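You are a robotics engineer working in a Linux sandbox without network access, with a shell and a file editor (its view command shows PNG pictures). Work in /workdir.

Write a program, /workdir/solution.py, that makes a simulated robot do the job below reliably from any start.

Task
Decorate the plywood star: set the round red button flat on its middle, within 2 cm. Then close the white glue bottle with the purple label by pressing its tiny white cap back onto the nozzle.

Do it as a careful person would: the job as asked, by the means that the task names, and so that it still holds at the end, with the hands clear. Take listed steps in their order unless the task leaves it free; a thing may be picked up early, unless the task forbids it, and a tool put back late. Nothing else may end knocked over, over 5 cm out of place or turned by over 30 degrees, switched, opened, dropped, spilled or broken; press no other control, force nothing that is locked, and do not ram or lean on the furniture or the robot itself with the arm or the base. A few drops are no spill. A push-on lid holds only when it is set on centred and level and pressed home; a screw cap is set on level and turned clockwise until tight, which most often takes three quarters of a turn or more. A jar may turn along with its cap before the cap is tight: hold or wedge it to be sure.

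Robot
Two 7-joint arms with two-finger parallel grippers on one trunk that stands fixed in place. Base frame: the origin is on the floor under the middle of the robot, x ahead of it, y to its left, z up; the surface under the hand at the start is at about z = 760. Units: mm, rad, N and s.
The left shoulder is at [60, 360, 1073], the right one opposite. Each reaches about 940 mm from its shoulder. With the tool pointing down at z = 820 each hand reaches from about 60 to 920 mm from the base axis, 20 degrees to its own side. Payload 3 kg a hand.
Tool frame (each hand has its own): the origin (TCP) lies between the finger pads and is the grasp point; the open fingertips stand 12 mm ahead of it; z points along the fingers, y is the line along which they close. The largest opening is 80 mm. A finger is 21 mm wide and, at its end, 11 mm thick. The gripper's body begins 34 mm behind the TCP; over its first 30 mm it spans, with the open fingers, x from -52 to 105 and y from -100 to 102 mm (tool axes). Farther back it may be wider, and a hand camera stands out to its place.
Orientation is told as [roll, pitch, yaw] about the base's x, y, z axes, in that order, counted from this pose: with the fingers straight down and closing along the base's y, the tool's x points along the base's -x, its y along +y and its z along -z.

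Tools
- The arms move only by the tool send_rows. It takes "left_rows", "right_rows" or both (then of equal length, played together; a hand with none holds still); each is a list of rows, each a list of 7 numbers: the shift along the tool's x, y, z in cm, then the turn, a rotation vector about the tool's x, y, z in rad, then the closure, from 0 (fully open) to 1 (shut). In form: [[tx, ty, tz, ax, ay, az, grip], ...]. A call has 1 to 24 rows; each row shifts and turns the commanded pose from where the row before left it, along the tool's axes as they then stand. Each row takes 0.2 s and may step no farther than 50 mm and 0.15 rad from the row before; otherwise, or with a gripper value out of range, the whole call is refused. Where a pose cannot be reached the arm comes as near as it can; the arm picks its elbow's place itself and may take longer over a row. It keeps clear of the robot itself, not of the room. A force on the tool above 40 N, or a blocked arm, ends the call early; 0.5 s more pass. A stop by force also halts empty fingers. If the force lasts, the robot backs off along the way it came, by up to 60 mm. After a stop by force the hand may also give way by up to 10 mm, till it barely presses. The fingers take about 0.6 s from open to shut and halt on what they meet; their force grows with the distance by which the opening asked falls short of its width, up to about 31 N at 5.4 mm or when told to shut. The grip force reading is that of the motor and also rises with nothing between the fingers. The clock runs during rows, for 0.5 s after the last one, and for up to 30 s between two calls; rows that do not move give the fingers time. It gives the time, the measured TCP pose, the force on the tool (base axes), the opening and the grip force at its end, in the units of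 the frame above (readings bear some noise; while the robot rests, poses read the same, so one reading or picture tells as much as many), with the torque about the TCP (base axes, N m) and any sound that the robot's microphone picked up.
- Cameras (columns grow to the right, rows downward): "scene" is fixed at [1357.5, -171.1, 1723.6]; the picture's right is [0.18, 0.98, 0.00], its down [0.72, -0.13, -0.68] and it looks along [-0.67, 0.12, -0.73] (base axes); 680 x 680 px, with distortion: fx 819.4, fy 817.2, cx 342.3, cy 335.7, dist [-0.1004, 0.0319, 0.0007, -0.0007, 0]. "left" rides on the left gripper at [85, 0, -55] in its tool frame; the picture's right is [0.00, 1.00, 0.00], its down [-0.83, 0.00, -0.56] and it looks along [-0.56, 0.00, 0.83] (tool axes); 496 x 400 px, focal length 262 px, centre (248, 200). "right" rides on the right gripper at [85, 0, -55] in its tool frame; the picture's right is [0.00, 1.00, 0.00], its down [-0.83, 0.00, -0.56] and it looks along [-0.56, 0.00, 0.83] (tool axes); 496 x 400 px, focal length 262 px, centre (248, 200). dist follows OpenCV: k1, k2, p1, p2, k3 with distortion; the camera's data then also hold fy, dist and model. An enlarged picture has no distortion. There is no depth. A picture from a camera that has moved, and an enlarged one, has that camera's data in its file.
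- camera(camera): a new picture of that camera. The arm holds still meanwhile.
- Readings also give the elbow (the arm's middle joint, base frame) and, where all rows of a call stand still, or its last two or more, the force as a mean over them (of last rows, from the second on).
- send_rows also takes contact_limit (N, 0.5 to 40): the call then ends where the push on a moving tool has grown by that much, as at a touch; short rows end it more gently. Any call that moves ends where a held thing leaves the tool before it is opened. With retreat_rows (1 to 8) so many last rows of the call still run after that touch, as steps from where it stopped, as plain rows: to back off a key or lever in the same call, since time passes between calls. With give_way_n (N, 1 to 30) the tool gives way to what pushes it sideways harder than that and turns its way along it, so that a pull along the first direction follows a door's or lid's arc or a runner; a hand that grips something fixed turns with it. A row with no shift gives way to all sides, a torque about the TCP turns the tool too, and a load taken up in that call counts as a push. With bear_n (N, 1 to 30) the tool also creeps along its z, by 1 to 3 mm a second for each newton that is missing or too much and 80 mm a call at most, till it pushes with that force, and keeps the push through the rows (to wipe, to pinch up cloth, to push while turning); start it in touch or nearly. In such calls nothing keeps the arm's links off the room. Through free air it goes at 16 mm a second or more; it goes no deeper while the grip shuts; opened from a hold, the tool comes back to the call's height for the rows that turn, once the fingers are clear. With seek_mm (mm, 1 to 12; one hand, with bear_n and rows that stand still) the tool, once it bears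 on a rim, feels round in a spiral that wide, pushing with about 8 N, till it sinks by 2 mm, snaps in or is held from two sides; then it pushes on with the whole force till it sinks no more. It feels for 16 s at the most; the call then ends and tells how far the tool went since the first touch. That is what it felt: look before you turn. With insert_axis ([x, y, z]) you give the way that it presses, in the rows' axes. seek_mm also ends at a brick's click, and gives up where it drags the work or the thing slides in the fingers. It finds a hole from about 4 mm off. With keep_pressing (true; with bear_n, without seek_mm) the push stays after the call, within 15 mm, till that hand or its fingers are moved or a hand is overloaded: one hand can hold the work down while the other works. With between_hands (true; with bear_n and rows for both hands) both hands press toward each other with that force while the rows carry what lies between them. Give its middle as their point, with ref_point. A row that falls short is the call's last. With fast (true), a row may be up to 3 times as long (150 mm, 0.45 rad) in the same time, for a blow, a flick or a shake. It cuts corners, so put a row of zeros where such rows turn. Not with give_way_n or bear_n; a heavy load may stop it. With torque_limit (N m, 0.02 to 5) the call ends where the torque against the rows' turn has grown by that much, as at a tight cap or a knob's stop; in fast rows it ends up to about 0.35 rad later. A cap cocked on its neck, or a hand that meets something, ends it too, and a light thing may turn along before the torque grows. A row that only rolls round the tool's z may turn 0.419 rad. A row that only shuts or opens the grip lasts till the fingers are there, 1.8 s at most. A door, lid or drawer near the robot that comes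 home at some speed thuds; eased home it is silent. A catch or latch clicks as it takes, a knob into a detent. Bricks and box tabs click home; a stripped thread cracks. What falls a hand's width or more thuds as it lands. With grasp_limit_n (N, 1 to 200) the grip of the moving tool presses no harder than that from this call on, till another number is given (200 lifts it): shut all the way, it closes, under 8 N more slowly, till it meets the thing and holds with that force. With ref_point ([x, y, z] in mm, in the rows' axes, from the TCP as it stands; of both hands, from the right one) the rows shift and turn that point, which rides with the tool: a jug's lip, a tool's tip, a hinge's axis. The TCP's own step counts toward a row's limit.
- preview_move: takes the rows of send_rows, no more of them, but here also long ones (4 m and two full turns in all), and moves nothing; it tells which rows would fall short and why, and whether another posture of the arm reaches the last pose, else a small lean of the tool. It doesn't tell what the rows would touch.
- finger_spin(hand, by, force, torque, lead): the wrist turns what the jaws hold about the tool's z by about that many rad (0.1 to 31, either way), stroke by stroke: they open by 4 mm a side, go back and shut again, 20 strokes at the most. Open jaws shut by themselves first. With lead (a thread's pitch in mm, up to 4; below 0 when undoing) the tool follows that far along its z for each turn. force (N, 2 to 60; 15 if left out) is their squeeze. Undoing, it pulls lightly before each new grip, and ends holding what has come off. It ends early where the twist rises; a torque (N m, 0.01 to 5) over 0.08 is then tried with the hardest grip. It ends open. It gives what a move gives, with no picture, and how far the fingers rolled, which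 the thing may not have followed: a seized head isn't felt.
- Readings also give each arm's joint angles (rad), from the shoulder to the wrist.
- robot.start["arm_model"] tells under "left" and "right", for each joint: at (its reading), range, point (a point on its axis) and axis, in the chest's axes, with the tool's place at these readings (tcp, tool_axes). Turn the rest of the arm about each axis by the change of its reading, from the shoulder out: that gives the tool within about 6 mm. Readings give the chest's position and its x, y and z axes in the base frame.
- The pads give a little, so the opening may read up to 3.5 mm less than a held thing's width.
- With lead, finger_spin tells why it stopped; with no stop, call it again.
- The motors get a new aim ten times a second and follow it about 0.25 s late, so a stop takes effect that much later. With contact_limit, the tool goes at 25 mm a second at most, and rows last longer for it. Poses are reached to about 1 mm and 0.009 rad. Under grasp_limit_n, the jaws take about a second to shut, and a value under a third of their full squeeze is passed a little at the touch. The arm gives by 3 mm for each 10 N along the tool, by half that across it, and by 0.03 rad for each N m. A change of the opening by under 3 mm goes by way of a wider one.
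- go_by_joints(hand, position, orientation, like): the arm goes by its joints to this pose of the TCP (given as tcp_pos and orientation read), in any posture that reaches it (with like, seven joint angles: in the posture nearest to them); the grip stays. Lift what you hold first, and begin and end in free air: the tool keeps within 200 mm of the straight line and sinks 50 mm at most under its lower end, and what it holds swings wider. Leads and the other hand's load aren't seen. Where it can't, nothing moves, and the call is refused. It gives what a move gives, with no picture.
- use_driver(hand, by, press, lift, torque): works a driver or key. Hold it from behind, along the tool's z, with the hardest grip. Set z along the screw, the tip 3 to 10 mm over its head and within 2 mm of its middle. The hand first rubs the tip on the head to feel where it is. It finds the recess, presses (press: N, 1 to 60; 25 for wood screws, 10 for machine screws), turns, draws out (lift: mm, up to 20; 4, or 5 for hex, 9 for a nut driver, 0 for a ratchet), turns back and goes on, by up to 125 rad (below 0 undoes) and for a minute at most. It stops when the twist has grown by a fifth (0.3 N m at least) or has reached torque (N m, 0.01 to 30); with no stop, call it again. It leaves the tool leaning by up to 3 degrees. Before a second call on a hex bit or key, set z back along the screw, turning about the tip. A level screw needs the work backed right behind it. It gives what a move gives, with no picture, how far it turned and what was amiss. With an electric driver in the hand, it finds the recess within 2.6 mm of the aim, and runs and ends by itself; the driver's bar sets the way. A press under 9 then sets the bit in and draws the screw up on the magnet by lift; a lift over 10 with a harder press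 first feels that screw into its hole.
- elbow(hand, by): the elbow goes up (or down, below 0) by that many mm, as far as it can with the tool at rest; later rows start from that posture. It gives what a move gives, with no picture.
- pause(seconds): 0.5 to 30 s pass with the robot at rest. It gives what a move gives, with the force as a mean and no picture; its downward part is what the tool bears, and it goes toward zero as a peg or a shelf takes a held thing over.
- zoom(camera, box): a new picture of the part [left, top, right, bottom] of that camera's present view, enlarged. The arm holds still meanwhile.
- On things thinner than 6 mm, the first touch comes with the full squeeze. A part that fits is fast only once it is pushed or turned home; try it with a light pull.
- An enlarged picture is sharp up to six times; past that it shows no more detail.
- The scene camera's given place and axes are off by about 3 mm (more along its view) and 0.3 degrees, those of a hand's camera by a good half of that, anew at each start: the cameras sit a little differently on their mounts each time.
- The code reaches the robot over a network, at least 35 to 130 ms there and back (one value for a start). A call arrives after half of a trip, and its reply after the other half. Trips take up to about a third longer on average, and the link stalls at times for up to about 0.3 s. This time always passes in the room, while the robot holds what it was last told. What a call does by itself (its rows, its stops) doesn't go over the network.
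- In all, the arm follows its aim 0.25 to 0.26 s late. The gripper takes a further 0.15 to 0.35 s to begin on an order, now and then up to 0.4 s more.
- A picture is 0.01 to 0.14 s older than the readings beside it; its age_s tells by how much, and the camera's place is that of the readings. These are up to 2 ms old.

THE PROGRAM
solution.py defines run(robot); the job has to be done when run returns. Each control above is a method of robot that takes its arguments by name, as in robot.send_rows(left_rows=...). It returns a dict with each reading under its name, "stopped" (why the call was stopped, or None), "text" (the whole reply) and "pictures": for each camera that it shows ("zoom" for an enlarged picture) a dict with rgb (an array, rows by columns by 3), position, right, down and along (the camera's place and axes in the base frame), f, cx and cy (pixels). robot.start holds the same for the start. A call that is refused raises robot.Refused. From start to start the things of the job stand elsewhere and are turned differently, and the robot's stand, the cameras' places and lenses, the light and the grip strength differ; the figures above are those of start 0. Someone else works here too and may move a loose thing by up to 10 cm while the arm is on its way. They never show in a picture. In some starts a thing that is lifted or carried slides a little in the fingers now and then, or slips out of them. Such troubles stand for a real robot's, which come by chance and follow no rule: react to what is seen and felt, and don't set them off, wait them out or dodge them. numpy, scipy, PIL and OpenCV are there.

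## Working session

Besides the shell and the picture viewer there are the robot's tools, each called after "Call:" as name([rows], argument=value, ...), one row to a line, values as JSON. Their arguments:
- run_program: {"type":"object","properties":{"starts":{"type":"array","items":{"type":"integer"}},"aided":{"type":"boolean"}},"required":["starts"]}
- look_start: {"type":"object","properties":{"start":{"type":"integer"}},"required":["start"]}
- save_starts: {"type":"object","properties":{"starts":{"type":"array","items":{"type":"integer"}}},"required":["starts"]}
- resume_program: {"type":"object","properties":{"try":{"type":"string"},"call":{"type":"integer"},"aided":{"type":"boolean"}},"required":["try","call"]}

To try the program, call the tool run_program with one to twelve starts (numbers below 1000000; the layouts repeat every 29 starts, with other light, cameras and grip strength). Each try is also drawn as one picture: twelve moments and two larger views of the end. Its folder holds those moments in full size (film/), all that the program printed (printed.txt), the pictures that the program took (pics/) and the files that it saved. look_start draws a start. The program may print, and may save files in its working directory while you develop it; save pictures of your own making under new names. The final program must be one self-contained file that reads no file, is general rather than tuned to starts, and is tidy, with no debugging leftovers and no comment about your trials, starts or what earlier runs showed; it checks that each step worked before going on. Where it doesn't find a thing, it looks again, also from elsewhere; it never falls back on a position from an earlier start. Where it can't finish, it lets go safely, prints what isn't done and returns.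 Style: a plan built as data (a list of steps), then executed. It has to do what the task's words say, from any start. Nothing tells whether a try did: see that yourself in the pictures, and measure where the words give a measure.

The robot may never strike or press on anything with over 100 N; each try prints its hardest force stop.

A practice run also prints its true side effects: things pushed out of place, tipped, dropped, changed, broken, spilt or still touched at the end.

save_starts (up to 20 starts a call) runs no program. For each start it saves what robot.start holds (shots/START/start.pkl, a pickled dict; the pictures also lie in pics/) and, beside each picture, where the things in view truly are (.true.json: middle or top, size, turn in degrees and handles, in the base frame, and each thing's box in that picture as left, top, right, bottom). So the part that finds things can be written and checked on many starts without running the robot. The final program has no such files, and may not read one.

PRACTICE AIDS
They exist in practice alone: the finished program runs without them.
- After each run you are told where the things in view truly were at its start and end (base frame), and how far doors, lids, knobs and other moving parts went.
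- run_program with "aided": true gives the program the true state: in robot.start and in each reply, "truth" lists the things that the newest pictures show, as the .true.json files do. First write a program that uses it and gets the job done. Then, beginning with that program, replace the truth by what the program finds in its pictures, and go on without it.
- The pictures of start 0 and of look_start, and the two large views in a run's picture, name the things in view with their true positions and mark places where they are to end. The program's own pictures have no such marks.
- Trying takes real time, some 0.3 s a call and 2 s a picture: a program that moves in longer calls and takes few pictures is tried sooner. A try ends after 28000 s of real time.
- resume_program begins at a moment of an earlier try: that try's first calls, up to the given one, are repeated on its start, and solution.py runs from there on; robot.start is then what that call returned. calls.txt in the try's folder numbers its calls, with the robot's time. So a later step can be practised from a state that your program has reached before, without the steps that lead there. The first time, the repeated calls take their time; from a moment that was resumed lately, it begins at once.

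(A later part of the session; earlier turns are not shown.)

View /tmp/m0.png

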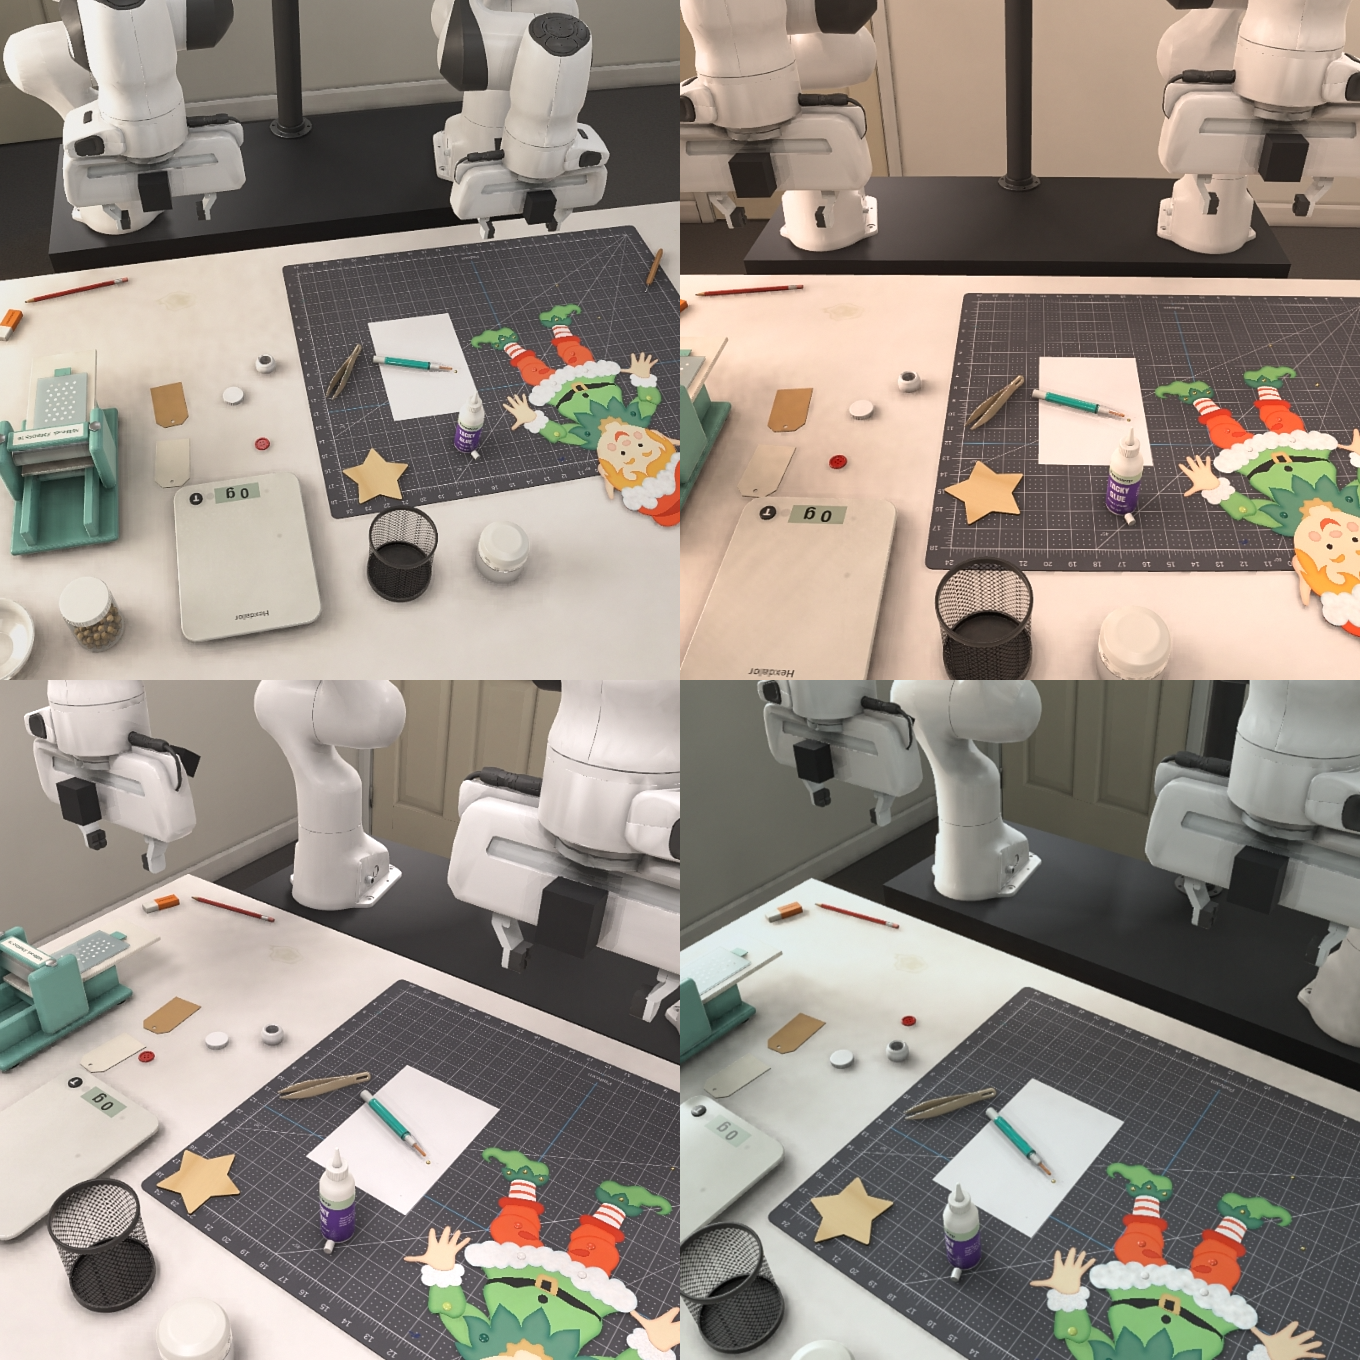

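View /tmp/m4.png

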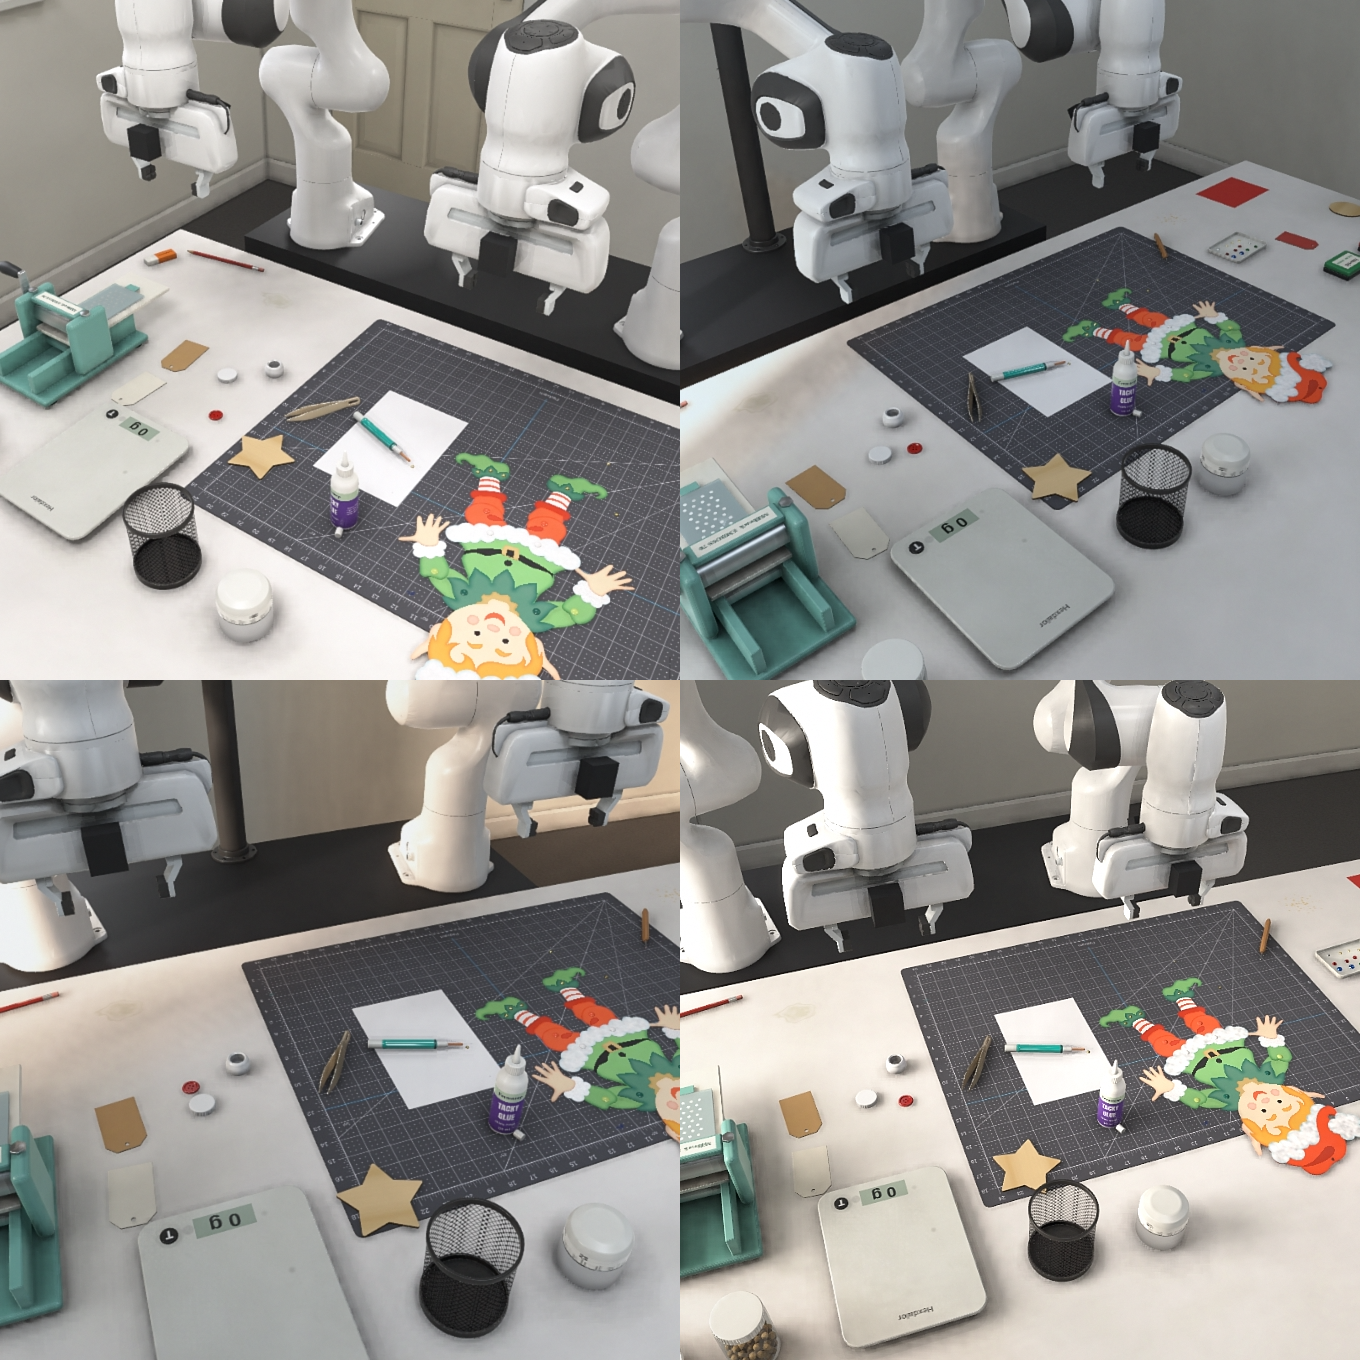

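View /tmp/m8.png

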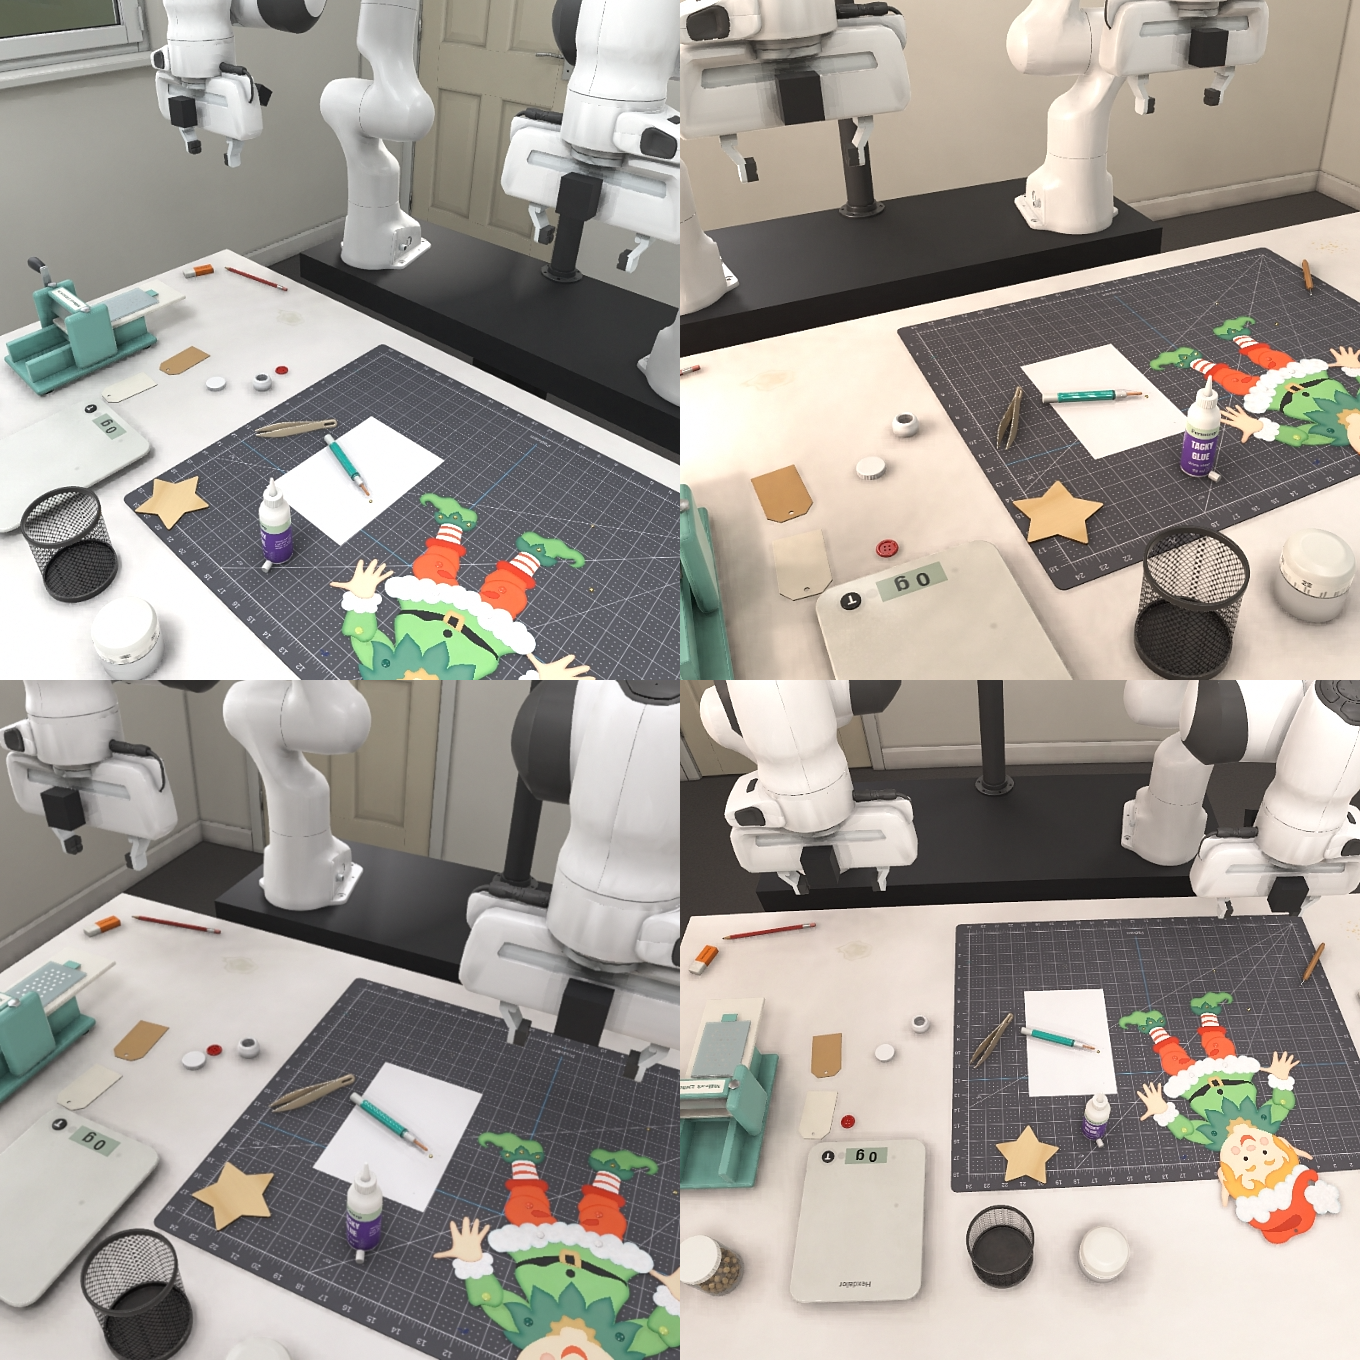

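```bash
cd /workdir; python3 -c "
import json,glob,pickle
for s in range(29):
    T={}
    for c in ['scene','left','right']:
        for t in json.load(open(f'shots/{s}/pics/000_{c}.true.json'))['things']: T.setdefault(t['name'],t)
    d=pickle.load(open(f'shots/{s}/start.pkl','rb'))
    print(s, d['pictures']['scene']['position'], *[ (n[:6],T[n]['centre'][:2],T[n]['yaw']) for n in ['button','plywood star','glue bottle','glue cap','stud pot','stud pot lid'] if n in T])
"
python3 -c "
from PIL import Image
import json
W=Image.new('RGB',(6*250,5*300))
for s in range(29):
    t=[t for t in json.load(open(f'shots/{s}/pics/000_scene.true.json'))['things'] if t['name']=='glue bottle']
    if not t: continue
    b=t[0]['box']; cx=(b[0]+b[2])//2; cy=(b[1]+b[3])//2
    W.paste(Image.open(f'shots/{s}/pics/000_scene.png').crop((cx-50,cy-55,cx+50,cy+65)).resize((250,300),Image.BICUBIC),(250*(s%6),300*(s//6)))
W.save('/tmp/b.png')
"
```

```text
0 [1357.5 -171.1 1723.6] ('button', [665.0, -157.0], 100.0) ('plywoo', [750.0, -4.0], 14.0) ('glue b', [719.0, 129.0], 60.0) ('glue c', [742.0, 136.0], -70.0)
1 [1209.3   23.  1370.1] ('button', [660.0, -201.0], -124.0) ('plywoo', [708.0, -23.0], -111.0) ('glue b', [719.0, 129.0], 60.0) ('stud p', [522.0, -134.0], -90.0) ('stud p', [572.0, -189.0], -90.0)
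2 [1052.   432.9 1401.7] ('button', [601.0, -241.0], -135.0) ('plywoo', [705.0, -26.0], 13.0) ('glue b', [669.0, 129.0], 60.0) ('stud p', [472.0, -134.0], -90.0) ('stud p', [522.0, -189.0], -90.0)
3 [1054.2  429.7 1444.2] ('button', [459.0, -170.0], -125.0) ('plywoo', [751.0, -7.0], -94.0) ('glue b', [719.0, 129.0], 60.0) ('stud p', [522.0, -134.0], -90.0) ('stud p', [572.0, -189.0], -90.0)
4 [1320.7  521.  1551.8] ('button', [653.0, -143.0], -36.0) ('plywoo', [679.0, -33.0], 90.0) ('glue b', [719.0, 129.0], 60.0) ('stud p', [572.0, -189.0], -90.0)
5 [1324.7 -595.8 1504.5] ('button', [589.0, -145.0], -37.0) ('plywoo', [766.0, -43.0], -100.0) ('glue b', [719.0, 129.0], 60.0) ('stud p', [522.0, -134.0], -90.0) ('stud p', [572.0, -189.0], -90.0)
6 [1129.4 -225.4 1372.4] ('button', [486.0, -197.0], 62.0) ('plywoo', [716.0, -39.0], 81.0) ('glue b', [669.0, 129.0], 60.0) ('stud p', [472.0, -134.0], -90.0) ('stud p', [522.0, -189.0], -90.0)
7 [1339.1 -226.6 1658.9] ('button', [542.0, -136.0], 27.0) ('plywoo', [712.0, -6.0], -5.0) ('glue b', [669.0, 129.0], 60.0) ('glue c', [692.0, 136.0], -70.0)
8 [1058.5  517.9 1361.5] ('button', [522.0, -145.0], -131.0) ('plywoo', [807.0, -24.0], 32.0) ('glue b', [769.0, 129.0], 60.0) ('stud p', [572.0, -134.0], -90.0) ('stud p', [622.0, -189.0], -90.0)
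9 [1247.9 -294.4 1306.2] ('button', [739.0, -206.0], -102.0) ('plywoo', [772.0, -37.0], -81.0) ('glue b', [769.0, 129.0], 60.0) ('stud p', [572.0, -134.0], -90.0) ('stud p', [622.0, -189.0], -90.0)
10 [1103.9  244.1 1386.4] ('button', [540.0, -229.0], 157.0) ('plywoo', [728.0, -66.0], 63.0) ('glue b', [719.0, 79.0], 60.0)
11 [1090.1    8.6 1603.5] ('button', [689.0, -237.0], -98.0) ('plywoo', [754.0, 25.0], 156.0) ('glue b', [719.0, 129.0], 60.0) ('stud p', [522.0, -134.0], -90.0) ('stud p', [572.0, -189.0], -90.0)
12 [ 936.3  311.3 1537.3] ('button', [673.0, -150.0], -159.0) ('plywoo', [758.0, -11.0], -50.0) ('glue b', [719.0, 129.0], 60.0) ('stud p', [522.0, -134.0], -90.0) ('stud p', [572.0, -189.0], -90.0)
13 [1106.3 -176.2 1487.5] ('button', [460.0, -251.0], -170.0) ('plywoo', [722.0, 2.0], 72.0) ('glue b', [719.0, 129.0], 60.0) ('stud p', [522.0, -134.0], -90.0) ('stud p', [572.0, -189.0], -90.0)
14 [1147.8  244.2 1408.5] ('button', [634.0, -273.0], 8.0) ('plywoo', [735.0, -94.0], -5.0) ('glue b', [719.0, 79.0], 60.0) ('stud p', [522.0, -184.0], -90.0) ('stud p', [572.0, -239.0], -90.0)
15 [1063.4  107.3 1582.6] ('button', [475.0, -155.0], -179.0) ('plywoo', [748.0, -68.0], -134.0) ('glue b', [719.0, 79.0], 60.0) ('stud p', [522.0, -184.0], -90.0) ('stud p', [572.0, -239.0], -90.0)
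16 [1116.6 -200.2 1496.3] ('button', [647.0, -221.0], 144.0) ('plywoo', [757.0, -83.0], -32.0) ('glue b', [719.0, 79.0], 60.0) ('stud p', [522.0, -184.0], -90.0) ('stud p', [572.0, -239.0], -90.0)
17 [1049.    13.4 1511.2] ('button', [577.0, -141.0], -160.0) ('plywoo', [700.0, -22.0], -18.0) ('glue b', [719.0, 129.0], 60.0) ('stud p', [522.0, -134.0], -90.0) ('stud p', [572.0, -189.0], -90.0)
18 [1225.1   69.9 1400. ] ('button', [640.0, -122.0], -148.0) ('plywoo', [794.0, 2.0], -166.0) ('glue b', [769.0, 129.0], 60.0) ('stud p', [572.0, -134.0], -90.0) ('stud p', [622.0, -189.0], -90.0)
19 [1141.1  362.8 1352.6] ('button', [661.0, -131.0], -25.0) ('plywoo', [738.0, 28.0], 96.0) ('glue b', [719.0, 179.0], 60.0) ('stud p', [572.0, -139.0], -90.0)
20 [1001.  -170.  1533.7] ('button', [477.0, -288.0], -172.0) ('plywoo', [683.0, -85.0], 63.0) ('glue b', [719.0, 79.0], 60.0) ('glue c', [742.0, 86.0], -70.0)
21 [1150.7 -187.5 1401.1] ('button', [679.0, -130.0], -137.0) ('plywoo', [749.0, 20.0], -32.0) ('glue b', [719.0, 129.0], 60.0) ('stud p', [522.0, -134.0], -90.0) ('stud p', [572.0, -189.0], -90.0)
22 [1185.9   49.1 1414.6] ('button', [480.0, -187.0], 95.0) ('plywoo', [731.0, 32.0], -102.0) ('glue b', [719.0, 129.0], 60.0) ('stud p', [522.0, -134.0], -90.0) ('stud p', [572.0, -189.0], -90.0)
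23 [1410.6 -269.9 1615.7] ('button', [694.0, -140.0], -49.0) ('plywoo', [734.0, -42.0], -97.0) ('glue b', [719.0, 129.0], 60.0) ('glue c', [742.0, 136.0], -70.0)
24 [1145.2 -261.7 1340. ] ('button', [508.0, -232.0], -42.0) ('plywoo', [703.0, -38.0], 99.0) ('glue b', [719.0, 129.0], 60.0) ('stud p', [522.0, -134.0], -90.0) ('stud p', [572.0, -189.0], -90.0)
25 [ 996.2 -473.1 1334.5] ('button', [524.0, -177.0], -88.0) ('plywoo', [722.0, 10.0], 6.0) ('glue b', [719.0, 179.0], 60.0) ('stud p', [522.0, -84.0], -90.0) ('stud p', [572.0, -139.0], -90.0)
26 [ 909.4 -215.2 1606.3] ('button', [429.0, -261.0], -110.0) ('plywoo', [677.0, -29.0], -36.0) ('glue b', [669.0, 129.0], 60.0) ('glue c', [692.0, 136.0], -70.0) ('stud p', [472.0, -134.0], -90.0) ('stud p', [522.0, -189.0], -90.0)
27 [1059.3 -423.3 1411.2] ('button', [692.0, -236.0], 72.0) ('plywoo', [731.0, -84.0], 94.0) ('glue b', [769.0, 79.0], 60.0) ('stud p', [572.0, -184.0], -90.0) ('stud p', [622.0, -239.0], -90.0)
28 [1083.5  307.2 1305.3] ('button', [530.0, -156.0], 34.0) ('plywoo', [685.0, -23.0], -179.0) ('glue b', [669.0, 79.0], 60.0) ('stud p', [472.0, -184.0], -90.0) ('stud p', [522.0, -239.0], -90.0)
```

View /tmp/b.png

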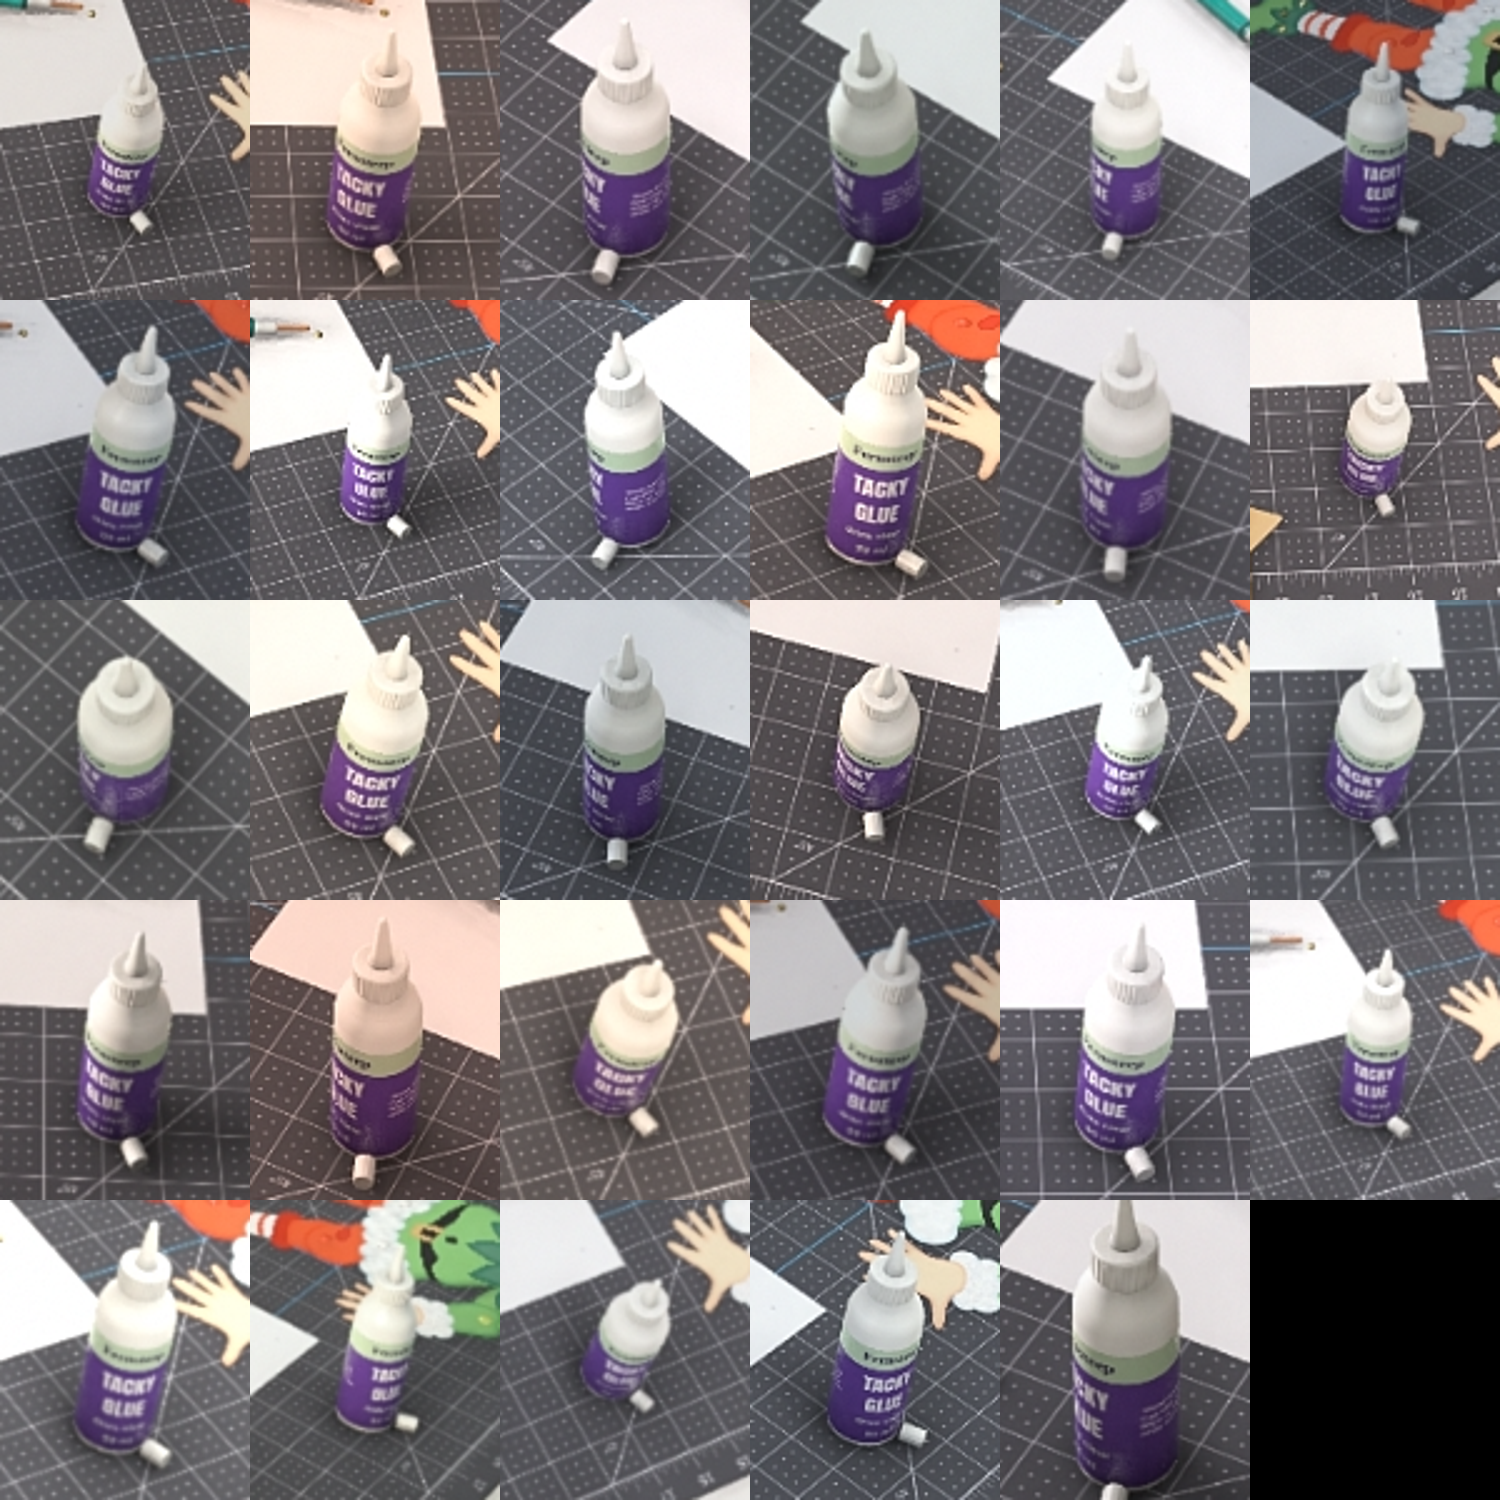

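```bash
mkdir -p /workdir/dev && cd /workdir && cat > dev/base.py <<'EOF'
import numpy as np, cv2, pickle, math
from scipy.spatial.transform import Rotation as Rot
R0 = np.diag([-1.0, 1.0, -1.0])
def rot_of(rpy): return Rot.from_euler("xyz", rpy).as_matrix() @ R0
def rpy_of(R): return Rot.from_matrix(R @ R0).as_euler("xyz")
def frame(yaw, lean=0.0):
    return Rot.from_euler("z", yaw, degrees=True).as_matrix() @ Rot.from_euler("y", -lean, degrees=True).as_matrix() @ R0
class B:
    def __init__(s, robot):
        s.r = robot; s.last = robot.start; s.grip = {"left": 0.0, "right": 0.0}; s.log = []
    def pose(s, h): return np.array(s.last[h + "_tcp_pos"], float), rot_of(s.last[h + "_orientation"])
    def rows(s, h, p, R, step=40, turn=0.12, grip=None):
        p0, Ra = s.pose(h)
        if R is None: R = Ra
        rv = Rot.from_matrix(Ra.T @ R).as_rotvec()
        n = max(1, math.ceil(np.linalg.norm(p - p0) / step), math.ceil(np.linalg.norm(rv) / turn))
        out = []
        for i in range(n):
            Ri = Ra @ Rot.from_rotvec(rv * i / n).as_matrix()
            out.append([*(Ri.T @ (p - p0) / n / 10), *(rv / n), s.grip[h] if grip is None else grip])
        return [[float(v) for v in r] for r in out]
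    def move(s, h, p, R=None, step=40, turn=0.12, **kw):
        p = np.array(p, float)
        rows = s.rows(h, p, R, step, turn)
        for i in range(0, len(rows), 24):
            s.last = s.r.send_rows(**{h + "_rows": rows[i:i + 24]}, **kw)
            if s.last["stopped"]: break
        q, Q = s.pose(h)
        print("move", h, p.round(1), "->", (q - p).round(1), None if R is None else np.degrees(Rot.from_matrix(Q @ R.T).as_rotvec()).round(2), s.last["stopped"], s.last[h + "_ft_force"], list(s.last.get("pictures", {})))
        return s.last
    def joints(s, h, p, R, like=None):
        kw = {} if like is None else {"like": [float(v) for v in like]}
        s.last = s.r.go_by_joints(hand=h, position=[float(v) for v in p], orientation=[float(v) for v in rpy_of(R)], **kw)
        print("joints", h, s.pose(h)[0], s.last[h + "_joint angles"], s.last["stopped"])
    def jaws(s, h, width, **kw):
        s.grip[h] = float(np.clip(1 - width / 80, 0, 1))
        s.last = s.r.send_rows(**{h + "_rows": [[0, 0, 0, 0, 0, 0, s.grip[h]]]}, **kw)
        print("jaws", h, width, s.last[h + "_grip_width"], s.last[h + "_grip_force"], s.last[h + "_ft_force"])
    def cam(s, c):
        s.last = s.r.camera(camera=c); pic = s.last["pictures"][c]; s.log.append((c, s.last)); return pic
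    def zoom(s, c, pic, P, half):
        d = np.array(P, float) - pic["position"]
        u = pic["cx"] + pic["f"] * (d @ pic["right"]) / (d @ pic["along"]); v = pic["cy"] + pic["f"] * (d @ pic["down"]) / (d @ pic["along"])
        H, W = pic["rgb"].shape[:2]
        u = np.clip(u, half, W - half); v = np.clip(v, half, H - half)
        r = s.r.zoom(camera=c, box=[int(u - half), int(v - half), int(u + half), int(v + half)])
        s.log.append(("zoom", r)); return r["pictures"]["zoom"]
    def save(s): pickle.dump(s.log, open("log.pkl", "wb"))
def look_pose(target, yaw, lean, dist):
    R = frame(yaw, lean)
    cam = np.array(target, float) - dist * (R @ np.array([-0.563, 0, 0.826]))
    return cam - R @ np.array([85, 0, -55.0]), R
EOF
cat dev/base.py > solution.py; cat >> solution.py <<'EOF'
def run(robot):
    b = B(robot)
    print(robot.start["truth"].keys() if isinstance(robot.start["truth"], dict) else [t["name"] for t in robot.start["truth"]])
    sc = robot.start["pictures"]["scene"]
    z = b.zoom("scene", sc, [725, 131, 815], 50)
    print({k: (v if k != "rgb" else v.shape) for k, v in z.items()})
    print(b.log[-1][1]["text"])
    r = b.move("left", [700, 200, 960], frame(0))
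    print(r["text"])
    pic = b.cam("left")
    z = b.zoom("left", pic, [719, 129, 860], 50)
    print({k: (v if k != "rgb" else v.shape) for k, v in z.items()})
    b.move("left", [730, 200, 960], frame(-100))
    b.move("left", [740, 170, 930], frame(-100))
    pic = b.cam("left")
    b.zoom("left", pic, [742, 136, 766], 30)
    b.zoom("left", pic, [719, 129, 870], 50)
    b.move("left", [760, 145, 930], frame(-160))
    pic = b.cam("left")
    b.zoom("left", pic, [742, 136, 766], 30)
    b.jaws("left", 9)
    pic = b.cam("left")
    p, R = b.pose("left")
    b.zoom("left", pic, p, 45)
    b.save()
EOF
```

```text
(no output)
```

Call:
run_program(starts=[0], aided=true)

```text
start 0: the program crashed; ended at 2 s after 4 calls; force stops 0; side effects: none; picture: runs/003_start0/film.png
truly, at the start (base frame, mm): button middle [665.0, -157.0, 762.0], turned 100.0 degrees; plywood star middle [750.0, -4.0, 763.0], turned 14.0 degrees; glue bottle middle [719.0, 129.0, 823.0], turned 60.0 degrees; elf right lower leg middle [561.0, 254.0, 763.0], turned to 0.0 degrees (shut 0.0, open 45.0); cutting mat middle [550.0, 250.0, 761.0], turned -90.0 degrees; elf right thigh middle [616.0, 279.0, 763.0], turned to 0.0 degrees (shut 0.0, open 40.0); white card middle [559.0, 106.0, 762.0]; pick-up tool middle [562.0, 90.0, 768.0], turned -20.0 degrees; elf left lower leg middle [530.0, 349.0, 763.0], turned to -0.0 degrees (shut 0.0, open -45.0); elf left thigh middle [595.0, 351.0, 763.0], turned to -0.0 degrees (shut 0.0, open -40.0); elf right forearm middle [698.0, 242.0, 763.0], turned to 0.0 degrees (shut 0.0, open 80.0); pick-up tool cap middle [544.0, 40.0, 768.0], turned -20.0 degrees; elf right upper arm middle [731.0, 287.0, 763.0], turned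 to 0.0 degrees (shut 0.0, open 60.0); glue cap middle [742.0, 136.0, 766.0], turned -70.0 degrees; tweezers middle [558.0, -14.0, 767.0], turned -35.0 degrees; elf left forearm middle [654.0, 436.0, 763.0], turned to -0.0 degrees (shut 0.0, open -80.0)
truly, at the end (base frame, mm): button middle [665.0, -157.0, 762.0], turned 100.0 degrees; plywood star middle [750.0, -4.0, 763.0], turned 14.0 degrees; glue bottle middle [719.0, 129.0, 823.0], turned 60.0 degrees; elf right forearm middle [698.0, 242.0, 763.0], turned to 0.0 degrees (shut 0.0, open 80.0); glue cap middle [742.0, 136.0, 766.0], turned -70.0 degrees; elf right upper arm middle [731.0, 287.0, 763.0], turned to 0.0 degrees (shut 0.0, open 60.0); elf right thigh middle [616.0, 279.0, 763.0], turned to 0.0 degrees (shut 0.0, open 40.0); elf right lower leg middle [561.0, 254.0, 763.0], turned to 0.0 degrees (shut 0.0, open 45.0); cutting mat middle [550.0, 250.0, 761.0], turned -90.0 degrees; paper elf middle [752.0, 358.0, 764.0], turned -90.0 degrees; white card middle [559.0, 106.0, 762.0]; pick-up tool middle [562.0, 90.0, 768.0], turned -20.0 degrees; dial middle [905.0, 120.0, 808.0], turned to 0.0 degrees (shut 0.0, open 355.0); elf left thigh middle [595.0, 351.0, 763.0], turned to -0.0 degrees (shut 0.0, open -40.0); kitchen timer middle [905.0, 120.0, 777.0], turned -90.0 degrees; elf left upper arm middle [704.0, 409.0, 763.0], turned to 0.0 degrees (shut 0.0, open -60.0)
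truly, parts that move: elf right lower leg turns from 0 (shut) to 45 (open) degrees: 0 at the start, 0 to 0 on the way, 0 at the end; elf right thigh turns from 0 (shut) to 40 (open) degrees: 0 at the start, 0 to 0 on the way, 0 at the end; elf left lower leg turns from 0 (shut) to -45 (open) degrees: -0 at the start, -0 to -0 on the way, -0 at the end; elf left thigh turns from 0 (shut) to -40 (open) degrees: -0 at the start, -0 to -0 on the way, -0 at the end; elf right forearm turns from 0 (shut) to 80 (open) degrees: 0 at the start, 0 to 0 on the way, 0 at the end; elf right upper arm turns from 0 (shut) to 60 (open) degrees: 0 at the start, 0 to 0 on the way, 0 at the end; elf left forearm turns from 0 (shut) to -80 (open) degrees: -0 at the start, -0 to -0 on the way, -0 at the end; dial turns from 0 (shut) to 355 (open) degrees: 0 at the start, 0 to 0 on the way, 0 at the end
['button', 'plywood star', 'glue bottle', 'elf right lower leg', 'cutting mat', 'elf right thigh', 'white card', 'pick-up tool', 'elf left lower leg', 'elf left thigh', 'elf right forearm', 'pick-up tool cap', 'elf right upper arm', 'glue cap', 'tweezers', 'elf left forearm']
{'position': array([1357.5, -171.1, 1723.6]), 'right': array([0.1826, 0.9832, 0.    ]), 'down': array([ 0.7198, -0.1337, -0.6812]), 'along': array([-0.6697,  0.1244, -0.7321]), 'f': 5496.5, 'cx': -548.8, 'cy': -264.2, 'age_s': 0.077, 'rgb': (680, 680, 3)}
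6.71 times; it has an f, cx and cy of its own
move left [700. 200. 960.] -> [ 1.4  1.6 -0.2] [0.   0.23 0.  ] None [-0.1, -0.4, 0.0] []
clock: 1.6
left_tcp_pos: [701.4, 201.6, 959.8]
left_orientation: [0.0, 0.004, 0.0]
left_ft_force: [-0.1, -0.4, 0.0]
left_ft_torque: [-0.04, -0.03, 0.0]
left_grip_width: 79.9
left_grip_force: 0.2
left_joint angles: [0.178, 0.454, 0.073, 1.733, -0.038, 0.96, 0.265]
left_elbow: [270.6, 316.9, 1321.2]
right_tcp_pos: [569.0, -240.0, 1116.6]
right_orientation: [0.0, -0.002, 0.0]
right_ft_force: [-0.2, -0.1, 1.1]
right_ft_torque: [0.01, -0.02, -0.04]
right_grip_width: 79.7
right_grip_force: 0.1
right_joint angles: [0.145, -0.105, 0.084, 2.072, 0.009, 1.173, 0.225]
right_elbow: [106.9, -343.2, 1395.6]
left joints allow a turn about the tool's z of: [4.363, -1.92]
chest position: [-0.4, 0.0, 1073.0]
chest axes: [[1.0, 0.0, 0.0003], [0.0, 1.0, 0.0001], [-0.0003, -0.0001, 1.0]]
{'position': array([ 615.9,  201.7, 1014.3]), 'right': array([-1.1e-03,  1.0e+00,  8.0e-04]), 'down': array([8.273e-01, 4.000e-04, 5.618e-01]), 'along': array([ 0.5618,  0.0012, -0.8273]), 'f': 1049.0, 'cx': 664.0, 'cy': 212.0, 'age_s': 0.095, 'rgb': (400, 496, 3)}
Traceback (most recent call last):
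  File "solution.py", line 65, in run
    b.move("left", [730, 200, 960], frame(-100))
    ~~~~~~^^^^^^^^^^^^^^^^^^^^^^^^^^^^^^^^^^^^^^
  File "solution.py", line 24, in move
    rows = s.rows(h, p, R, step, turn)
  File "solution.py", line 13, in rows
    p0, Ra = s.pose(h)
             ~~~~~~^^^
  File "solution.py", line 11, in pose
    def pose(s, h): return np.array(s.last[h + "_tcp_pos"], float), rot_of(s.last[h + "_orientation"])
                                    ~~~~~~^^^^^^^^^^^^^^^^
KeyError: 'left_tcp_pos'
```

```bash
cd /workdir && python3 - <<'EOF'
for f in ['dev/base.py','solution.py']:
    s=open(f).read()
    s=s.replace('s.last = s.r.camera(camera=c); pic = s.last["pictures"][c]; s.log.append((c, s.last)); return pic','r = s.r.camera(camera=c); pic = r["pictures"][c]; s.log.append((c, r, s.last)); return pic')
    s=s.replace('s.log.append(("zoom", r))','s.log.append(("zoom", r, s.last))')
    open(f,'w').write(s)
EOF
ls -R runs | head -40
```

```text
runs:
003_start0

runs/003_start0:
calls.txt
film
film.png
pics
printed.txt
solution.py

runs/003_start0/film:
00_0s.png
01_0s.png
02_0s.png
03_0s.png
04_0s.png
05_0s.png
06_2s.png
07_2s.png
08_2s.png
09_2s.png
10_2s.png
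11_2s.png

runs/003_start0/pics:
000_left.json
000_left.png
000_right.json
000_right.png
000_scene.json
000_scene.png
001_zoom.json
001_zoom.png
003_left.json
003_left.png
004_zoom.json
004_zoom.png
```

Call:
run_program(starts=[0], aided=true)

```text
start 0: the program ran to its end; ended at 12 s after 15 calls; force stops 0; side effects: none; picture: runs/004_start0/film.png
truly, at the start (base frame, mm): button middle [665.0, -157.0, 762.0], turned 100.0 degrees; plywood star middle [750.0, -4.0, 763.0], turned 14.0 degrees; glue bottle middle [719.0, 129.0, 823.0], turned 60.0 degrees; elf right lower leg middle [561.0, 254.0, 763.0], turned to 0.0 degrees (shut 0.0, open 45.0); cutting mat middle [550.0, 250.0, 761.0], turned -90.0 degrees; elf right thigh middle [616.0, 279.0, 763.0], turned to 0.0 degrees (shut 0.0, open 40.0); white card middle [559.0, 106.0, 762.0]; pick-up tool middle [562.0, 90.0, 768.0], turned -20.0 degrees; elf left lower leg middle [530.0, 349.0, 763.0], turned to -0.0 degrees (shut 0.0, open -45.0); elf left thigh middle [595.0, 351.0, 763.0], turned to -0.0 degrees (shut 0.0, open -40.0); elf right forearm middle [698.0, 242.0, 763.0], turned to 0.0 degrees (shut 0.0, open 80.0); pick-up tool cap middle [544.0, 40.0, 768.0], turned -20.0 degrees; elf right upper arm middle [731.0, 287.0, 763.0], turned to 0.0 degrees (shut 0.0, open 60.0); glue cap middle [742.0, 136.0, 766.0], turned -70.0 degrees; tweezers middle [558.0, -14.0, 767.0], turned -35.0 degrees; elf left forearm middle [654.0, 436.0, 763.0], turned to -0.0 degrees (shut 0.0, open -80.0)
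truly, at the end (base frame, mm): button middle [665.0, -157.0, 762.0], turned 100.0 degrees; plywood star middle [750.0, -4.0, 763.0], turned 14.0 degrees; glue bottle middle [719.0, 129.0, 823.0], turned 60.0 degrees; glue cap middle [742.0, 136.0, 766.0], turned -70.0 degrees; dial middle [905.0, 120.0, 808.0], turned to 0.0 degrees (shut 0.0, open 355.0); elf right forearm middle [698.0, 242.0, 763.0], turned to 0.0 degrees (shut 0.0, open 80.0); kitchen timer middle [905.0, 120.0, 777.0], turned -90.0 degrees; elf right upper arm middle [731.0, 287.0, 763.0], turned to 0.0 degrees (shut 0.0, open 60.0); stud middle [584.0, 152.0, 763.0], turned -80.0 degrees; pen pot middle [895.0, -10.0, 809.0], turned -90.0 degrees; elf right thigh middle [616.0, 279.0, 763.0], turned to 0.0 degrees (shut 0.0, open 40.0); pick-up tool middle [562.0, 90.0, 768.0], turned -20.0 degrees; white card middle [559.0, 106.0, 762.0]; paper elf middle [752.0, 358.0, 764.0], turned -90.0 degrees; elf right lower leg middle [561.0, 254.0, 763.0], turned to 0.0 degrees (shut 0.0, open 45.0); cutting mat middle [550.0, 250.0, 761.0], turned -90.0 degrees
truly, parts that move: elf right lower leg turns from 0 (shut) to 45 (open) degrees: 0 at the start, 0 to 0 on the way, 0 at the end; elf right thigh turns from 0 (shut) to 40 (open) degrees: 0 at the start, 0 to 0 on the way, 0 at the end; elf left lower leg turns from 0 (shut) to -45 (open) degrees: -0 at the start, -0 to -0 on the way, -0 at the end; elf left thigh turns from 0 (shut) to -40 (open) degrees: -0 at the start, -0 to -0 on the way, -0 at the end; elf right forearm turns from 0 (shut) to 80 (open) degrees: 0 at the start, 0 to 0 on the way, 0 at the end; elf right upper arm turns from 0 (shut) to 60 (open) degrees: 0 at the start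, 0 to 0 on the way, 0 at the end; elf left forearm turns from 0 (shut) to -80 (open) degrees: -0 at the start, -0 to -0 on the way, -0 at the end; dial turns from 0 (shut) to 355 (open) degrees: 0 at the start, 0 to 0 on the way, 0 at the end
['button', 'plywood star', 'glue bottle', 'elf right lower leg', 'cutting mat', 'elf right thigh', 'white card', 'pick-up tool', 'elf left lower leg', 'elf left thigh', 'elf right forearm', 'pick-up tool cap', 'elf right upper arm', 'glue cap', 'tweezers', 'elf left forearm']
{'position': array([1357.5, -171.1, 1723.6]), 'right': array([0.1826, 0.9832, 0.    ]), 'down': array([ 0.7198, -0.1337, -0.6812]), 'along': array([-0.6697,  0.1244, -0.7321]), 'f': 5496.5, 'cx': -548.8, 'cy': -264.2, 'age_s': 0.07, 'rgb': (680, 680, 3)}
6.71 times; it has an f, cx and cy of its own
move left [700. 200. 960.] -> [ 0.6  1.3 -0.2] [0.   0.23 0.  ] None [-0.2, -0.4, 0.1] []
clock: 1.6
left_tcp_pos: [700.6, 201.3, 959.8]
left_orientation: [0.0, 0.004, 0.0]
left_ft_force: [-0.2, -0.4, 0.1]
left_ft_torque: [-0.05, -0.03, 0.0]
left_grip_width: 79.9
left_grip_force: 0.2
left_joint angles: [0.178, 0.452, 0.073, 1.737, -0.038, 0.958, 0.267]
left_elbow: [269.6, 316.9, 1321.2]
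right_tcp_pos: [568.9, -240.0, 1116.6]
right_orientation: [0.0, 0.0, 0.0]
right_ft_force: [-0.2, -0.1, 1.0]
right_ft_torque: [0.01, -0.03, -0.04]
right_grip_width: 79.7
right_grip_force: 0.1
right_joint angles: [0.145, -0.105, 0.084, 2.072, 0.009, 1.173, 0.225]
right_elbow: [106.9, -343.2, 1395.6]
left joints allow a turn about the tool's z of: [4.363, -1.92]
chest position: [-0.5, 0.1, 1073.0]
chest axes: [[1.0, 0.0, 0.0004], [0.0, 1.0, 0.0], [-0.0004, 0.0, 1.0]]
{'position': array([ 615.1,  201.4, 1014.1]), 'right': array([-9.e-04,  1.e+00,  9.e-04]), 'down': array([8.272e-01, 3.000e-04, 5.618e-01]), 'along': array([ 0.5618,  0.0012, -0.8272]), 'f': 1049.0, 'cx': 660.0, 'cy': 204.0, 'age_s': 0.075, 'rgb': (400, 496, 3)}
move left [730. 200. 960.] -> [-0.3 -2.6  0.4] [ 0.    0.   -0.32] None [-0.2, 0.5, 0.4] []
move left [740. 170. 930.] -> [0.8 0.7 1.3] [0.   0.   0.02] None [1.1, 0.4, 0.4] []
move left [760. 145. 930.] -> [-0.6  0.2 -1.6] [ 0.11 -0.14 -0.03] None [-1.2, -0.1, -0.2] []
jaws left 9 9.0 0.1 [0.4, 0.6, 0.3]
```

```bash
cd /workdir && cat > dev/sheet.py <<'EOF'
import sys, glob, os
from PIL import Image, ImageDraw
def sheet(files, out, cols=3, w=496, h=400):
    n=len(files); rows=(n+cols-1)//cols
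    W=Image.new('RGB',(cols*w,rows*h))
    for i,f in enumerate(files):
        im=Image.open(f).convert('RGB'); im.thumbnail((w,h)); ImageDraw.Draw(im).text((2,2),'/'.join(f.split('/')[-3::2]),fill=(255,0,0)); W.paste(im,(w*(i%cols),h*(i//cols)))
    W.save(out)
if __name__=='__main__':
    sheet(sys.argv[2:], '/tmp/s.png', int(sys.argv[1]))
EOF
ls runs/004_start0 runs/004_start0/pics; cat runs/004_start0/calls.txt; python3 dev/sheet.py 3 $(ls runs/004_start0/pics/*.png | grep -v 000_)
```

```text
runs/004_start0:
calls.txt
film
film.png
log.pkl
pics
printed.txt
solution.py

runs/004_start0/pics:
000_left.json
000_left.png
000_right.json
000_right.png
000_scene.json
000_scene.png
001_zoom.json
001_zoom.png
003_left.json
003_left.png
004_zoom.json
004_zoom.png
008_left.json
008_left.png
009_zoom.json
009_zoom.png
010_zoom.json
010_zoom.png
012_left.json
012_left.png
013_zoom.json
013_zoom.png
016_left.json
016_left.png
017_zoom.json
017_zoom.png
1 0.1 s zoom
2 1.6 s send_rows
3 1.7 s camera
4 1.8 s zoom
5 5.5 s send_rows
6 6.5 s send_rows
7 6.6 s camera
8 6.8 s zoom
9 6.9 s zoom
10 9.3 s send_rows
11 9.5 s camera
12 9.6 s zoom
13 11.4 s send_rows
14 11.6 s camera
15 11.7 s zoom
```

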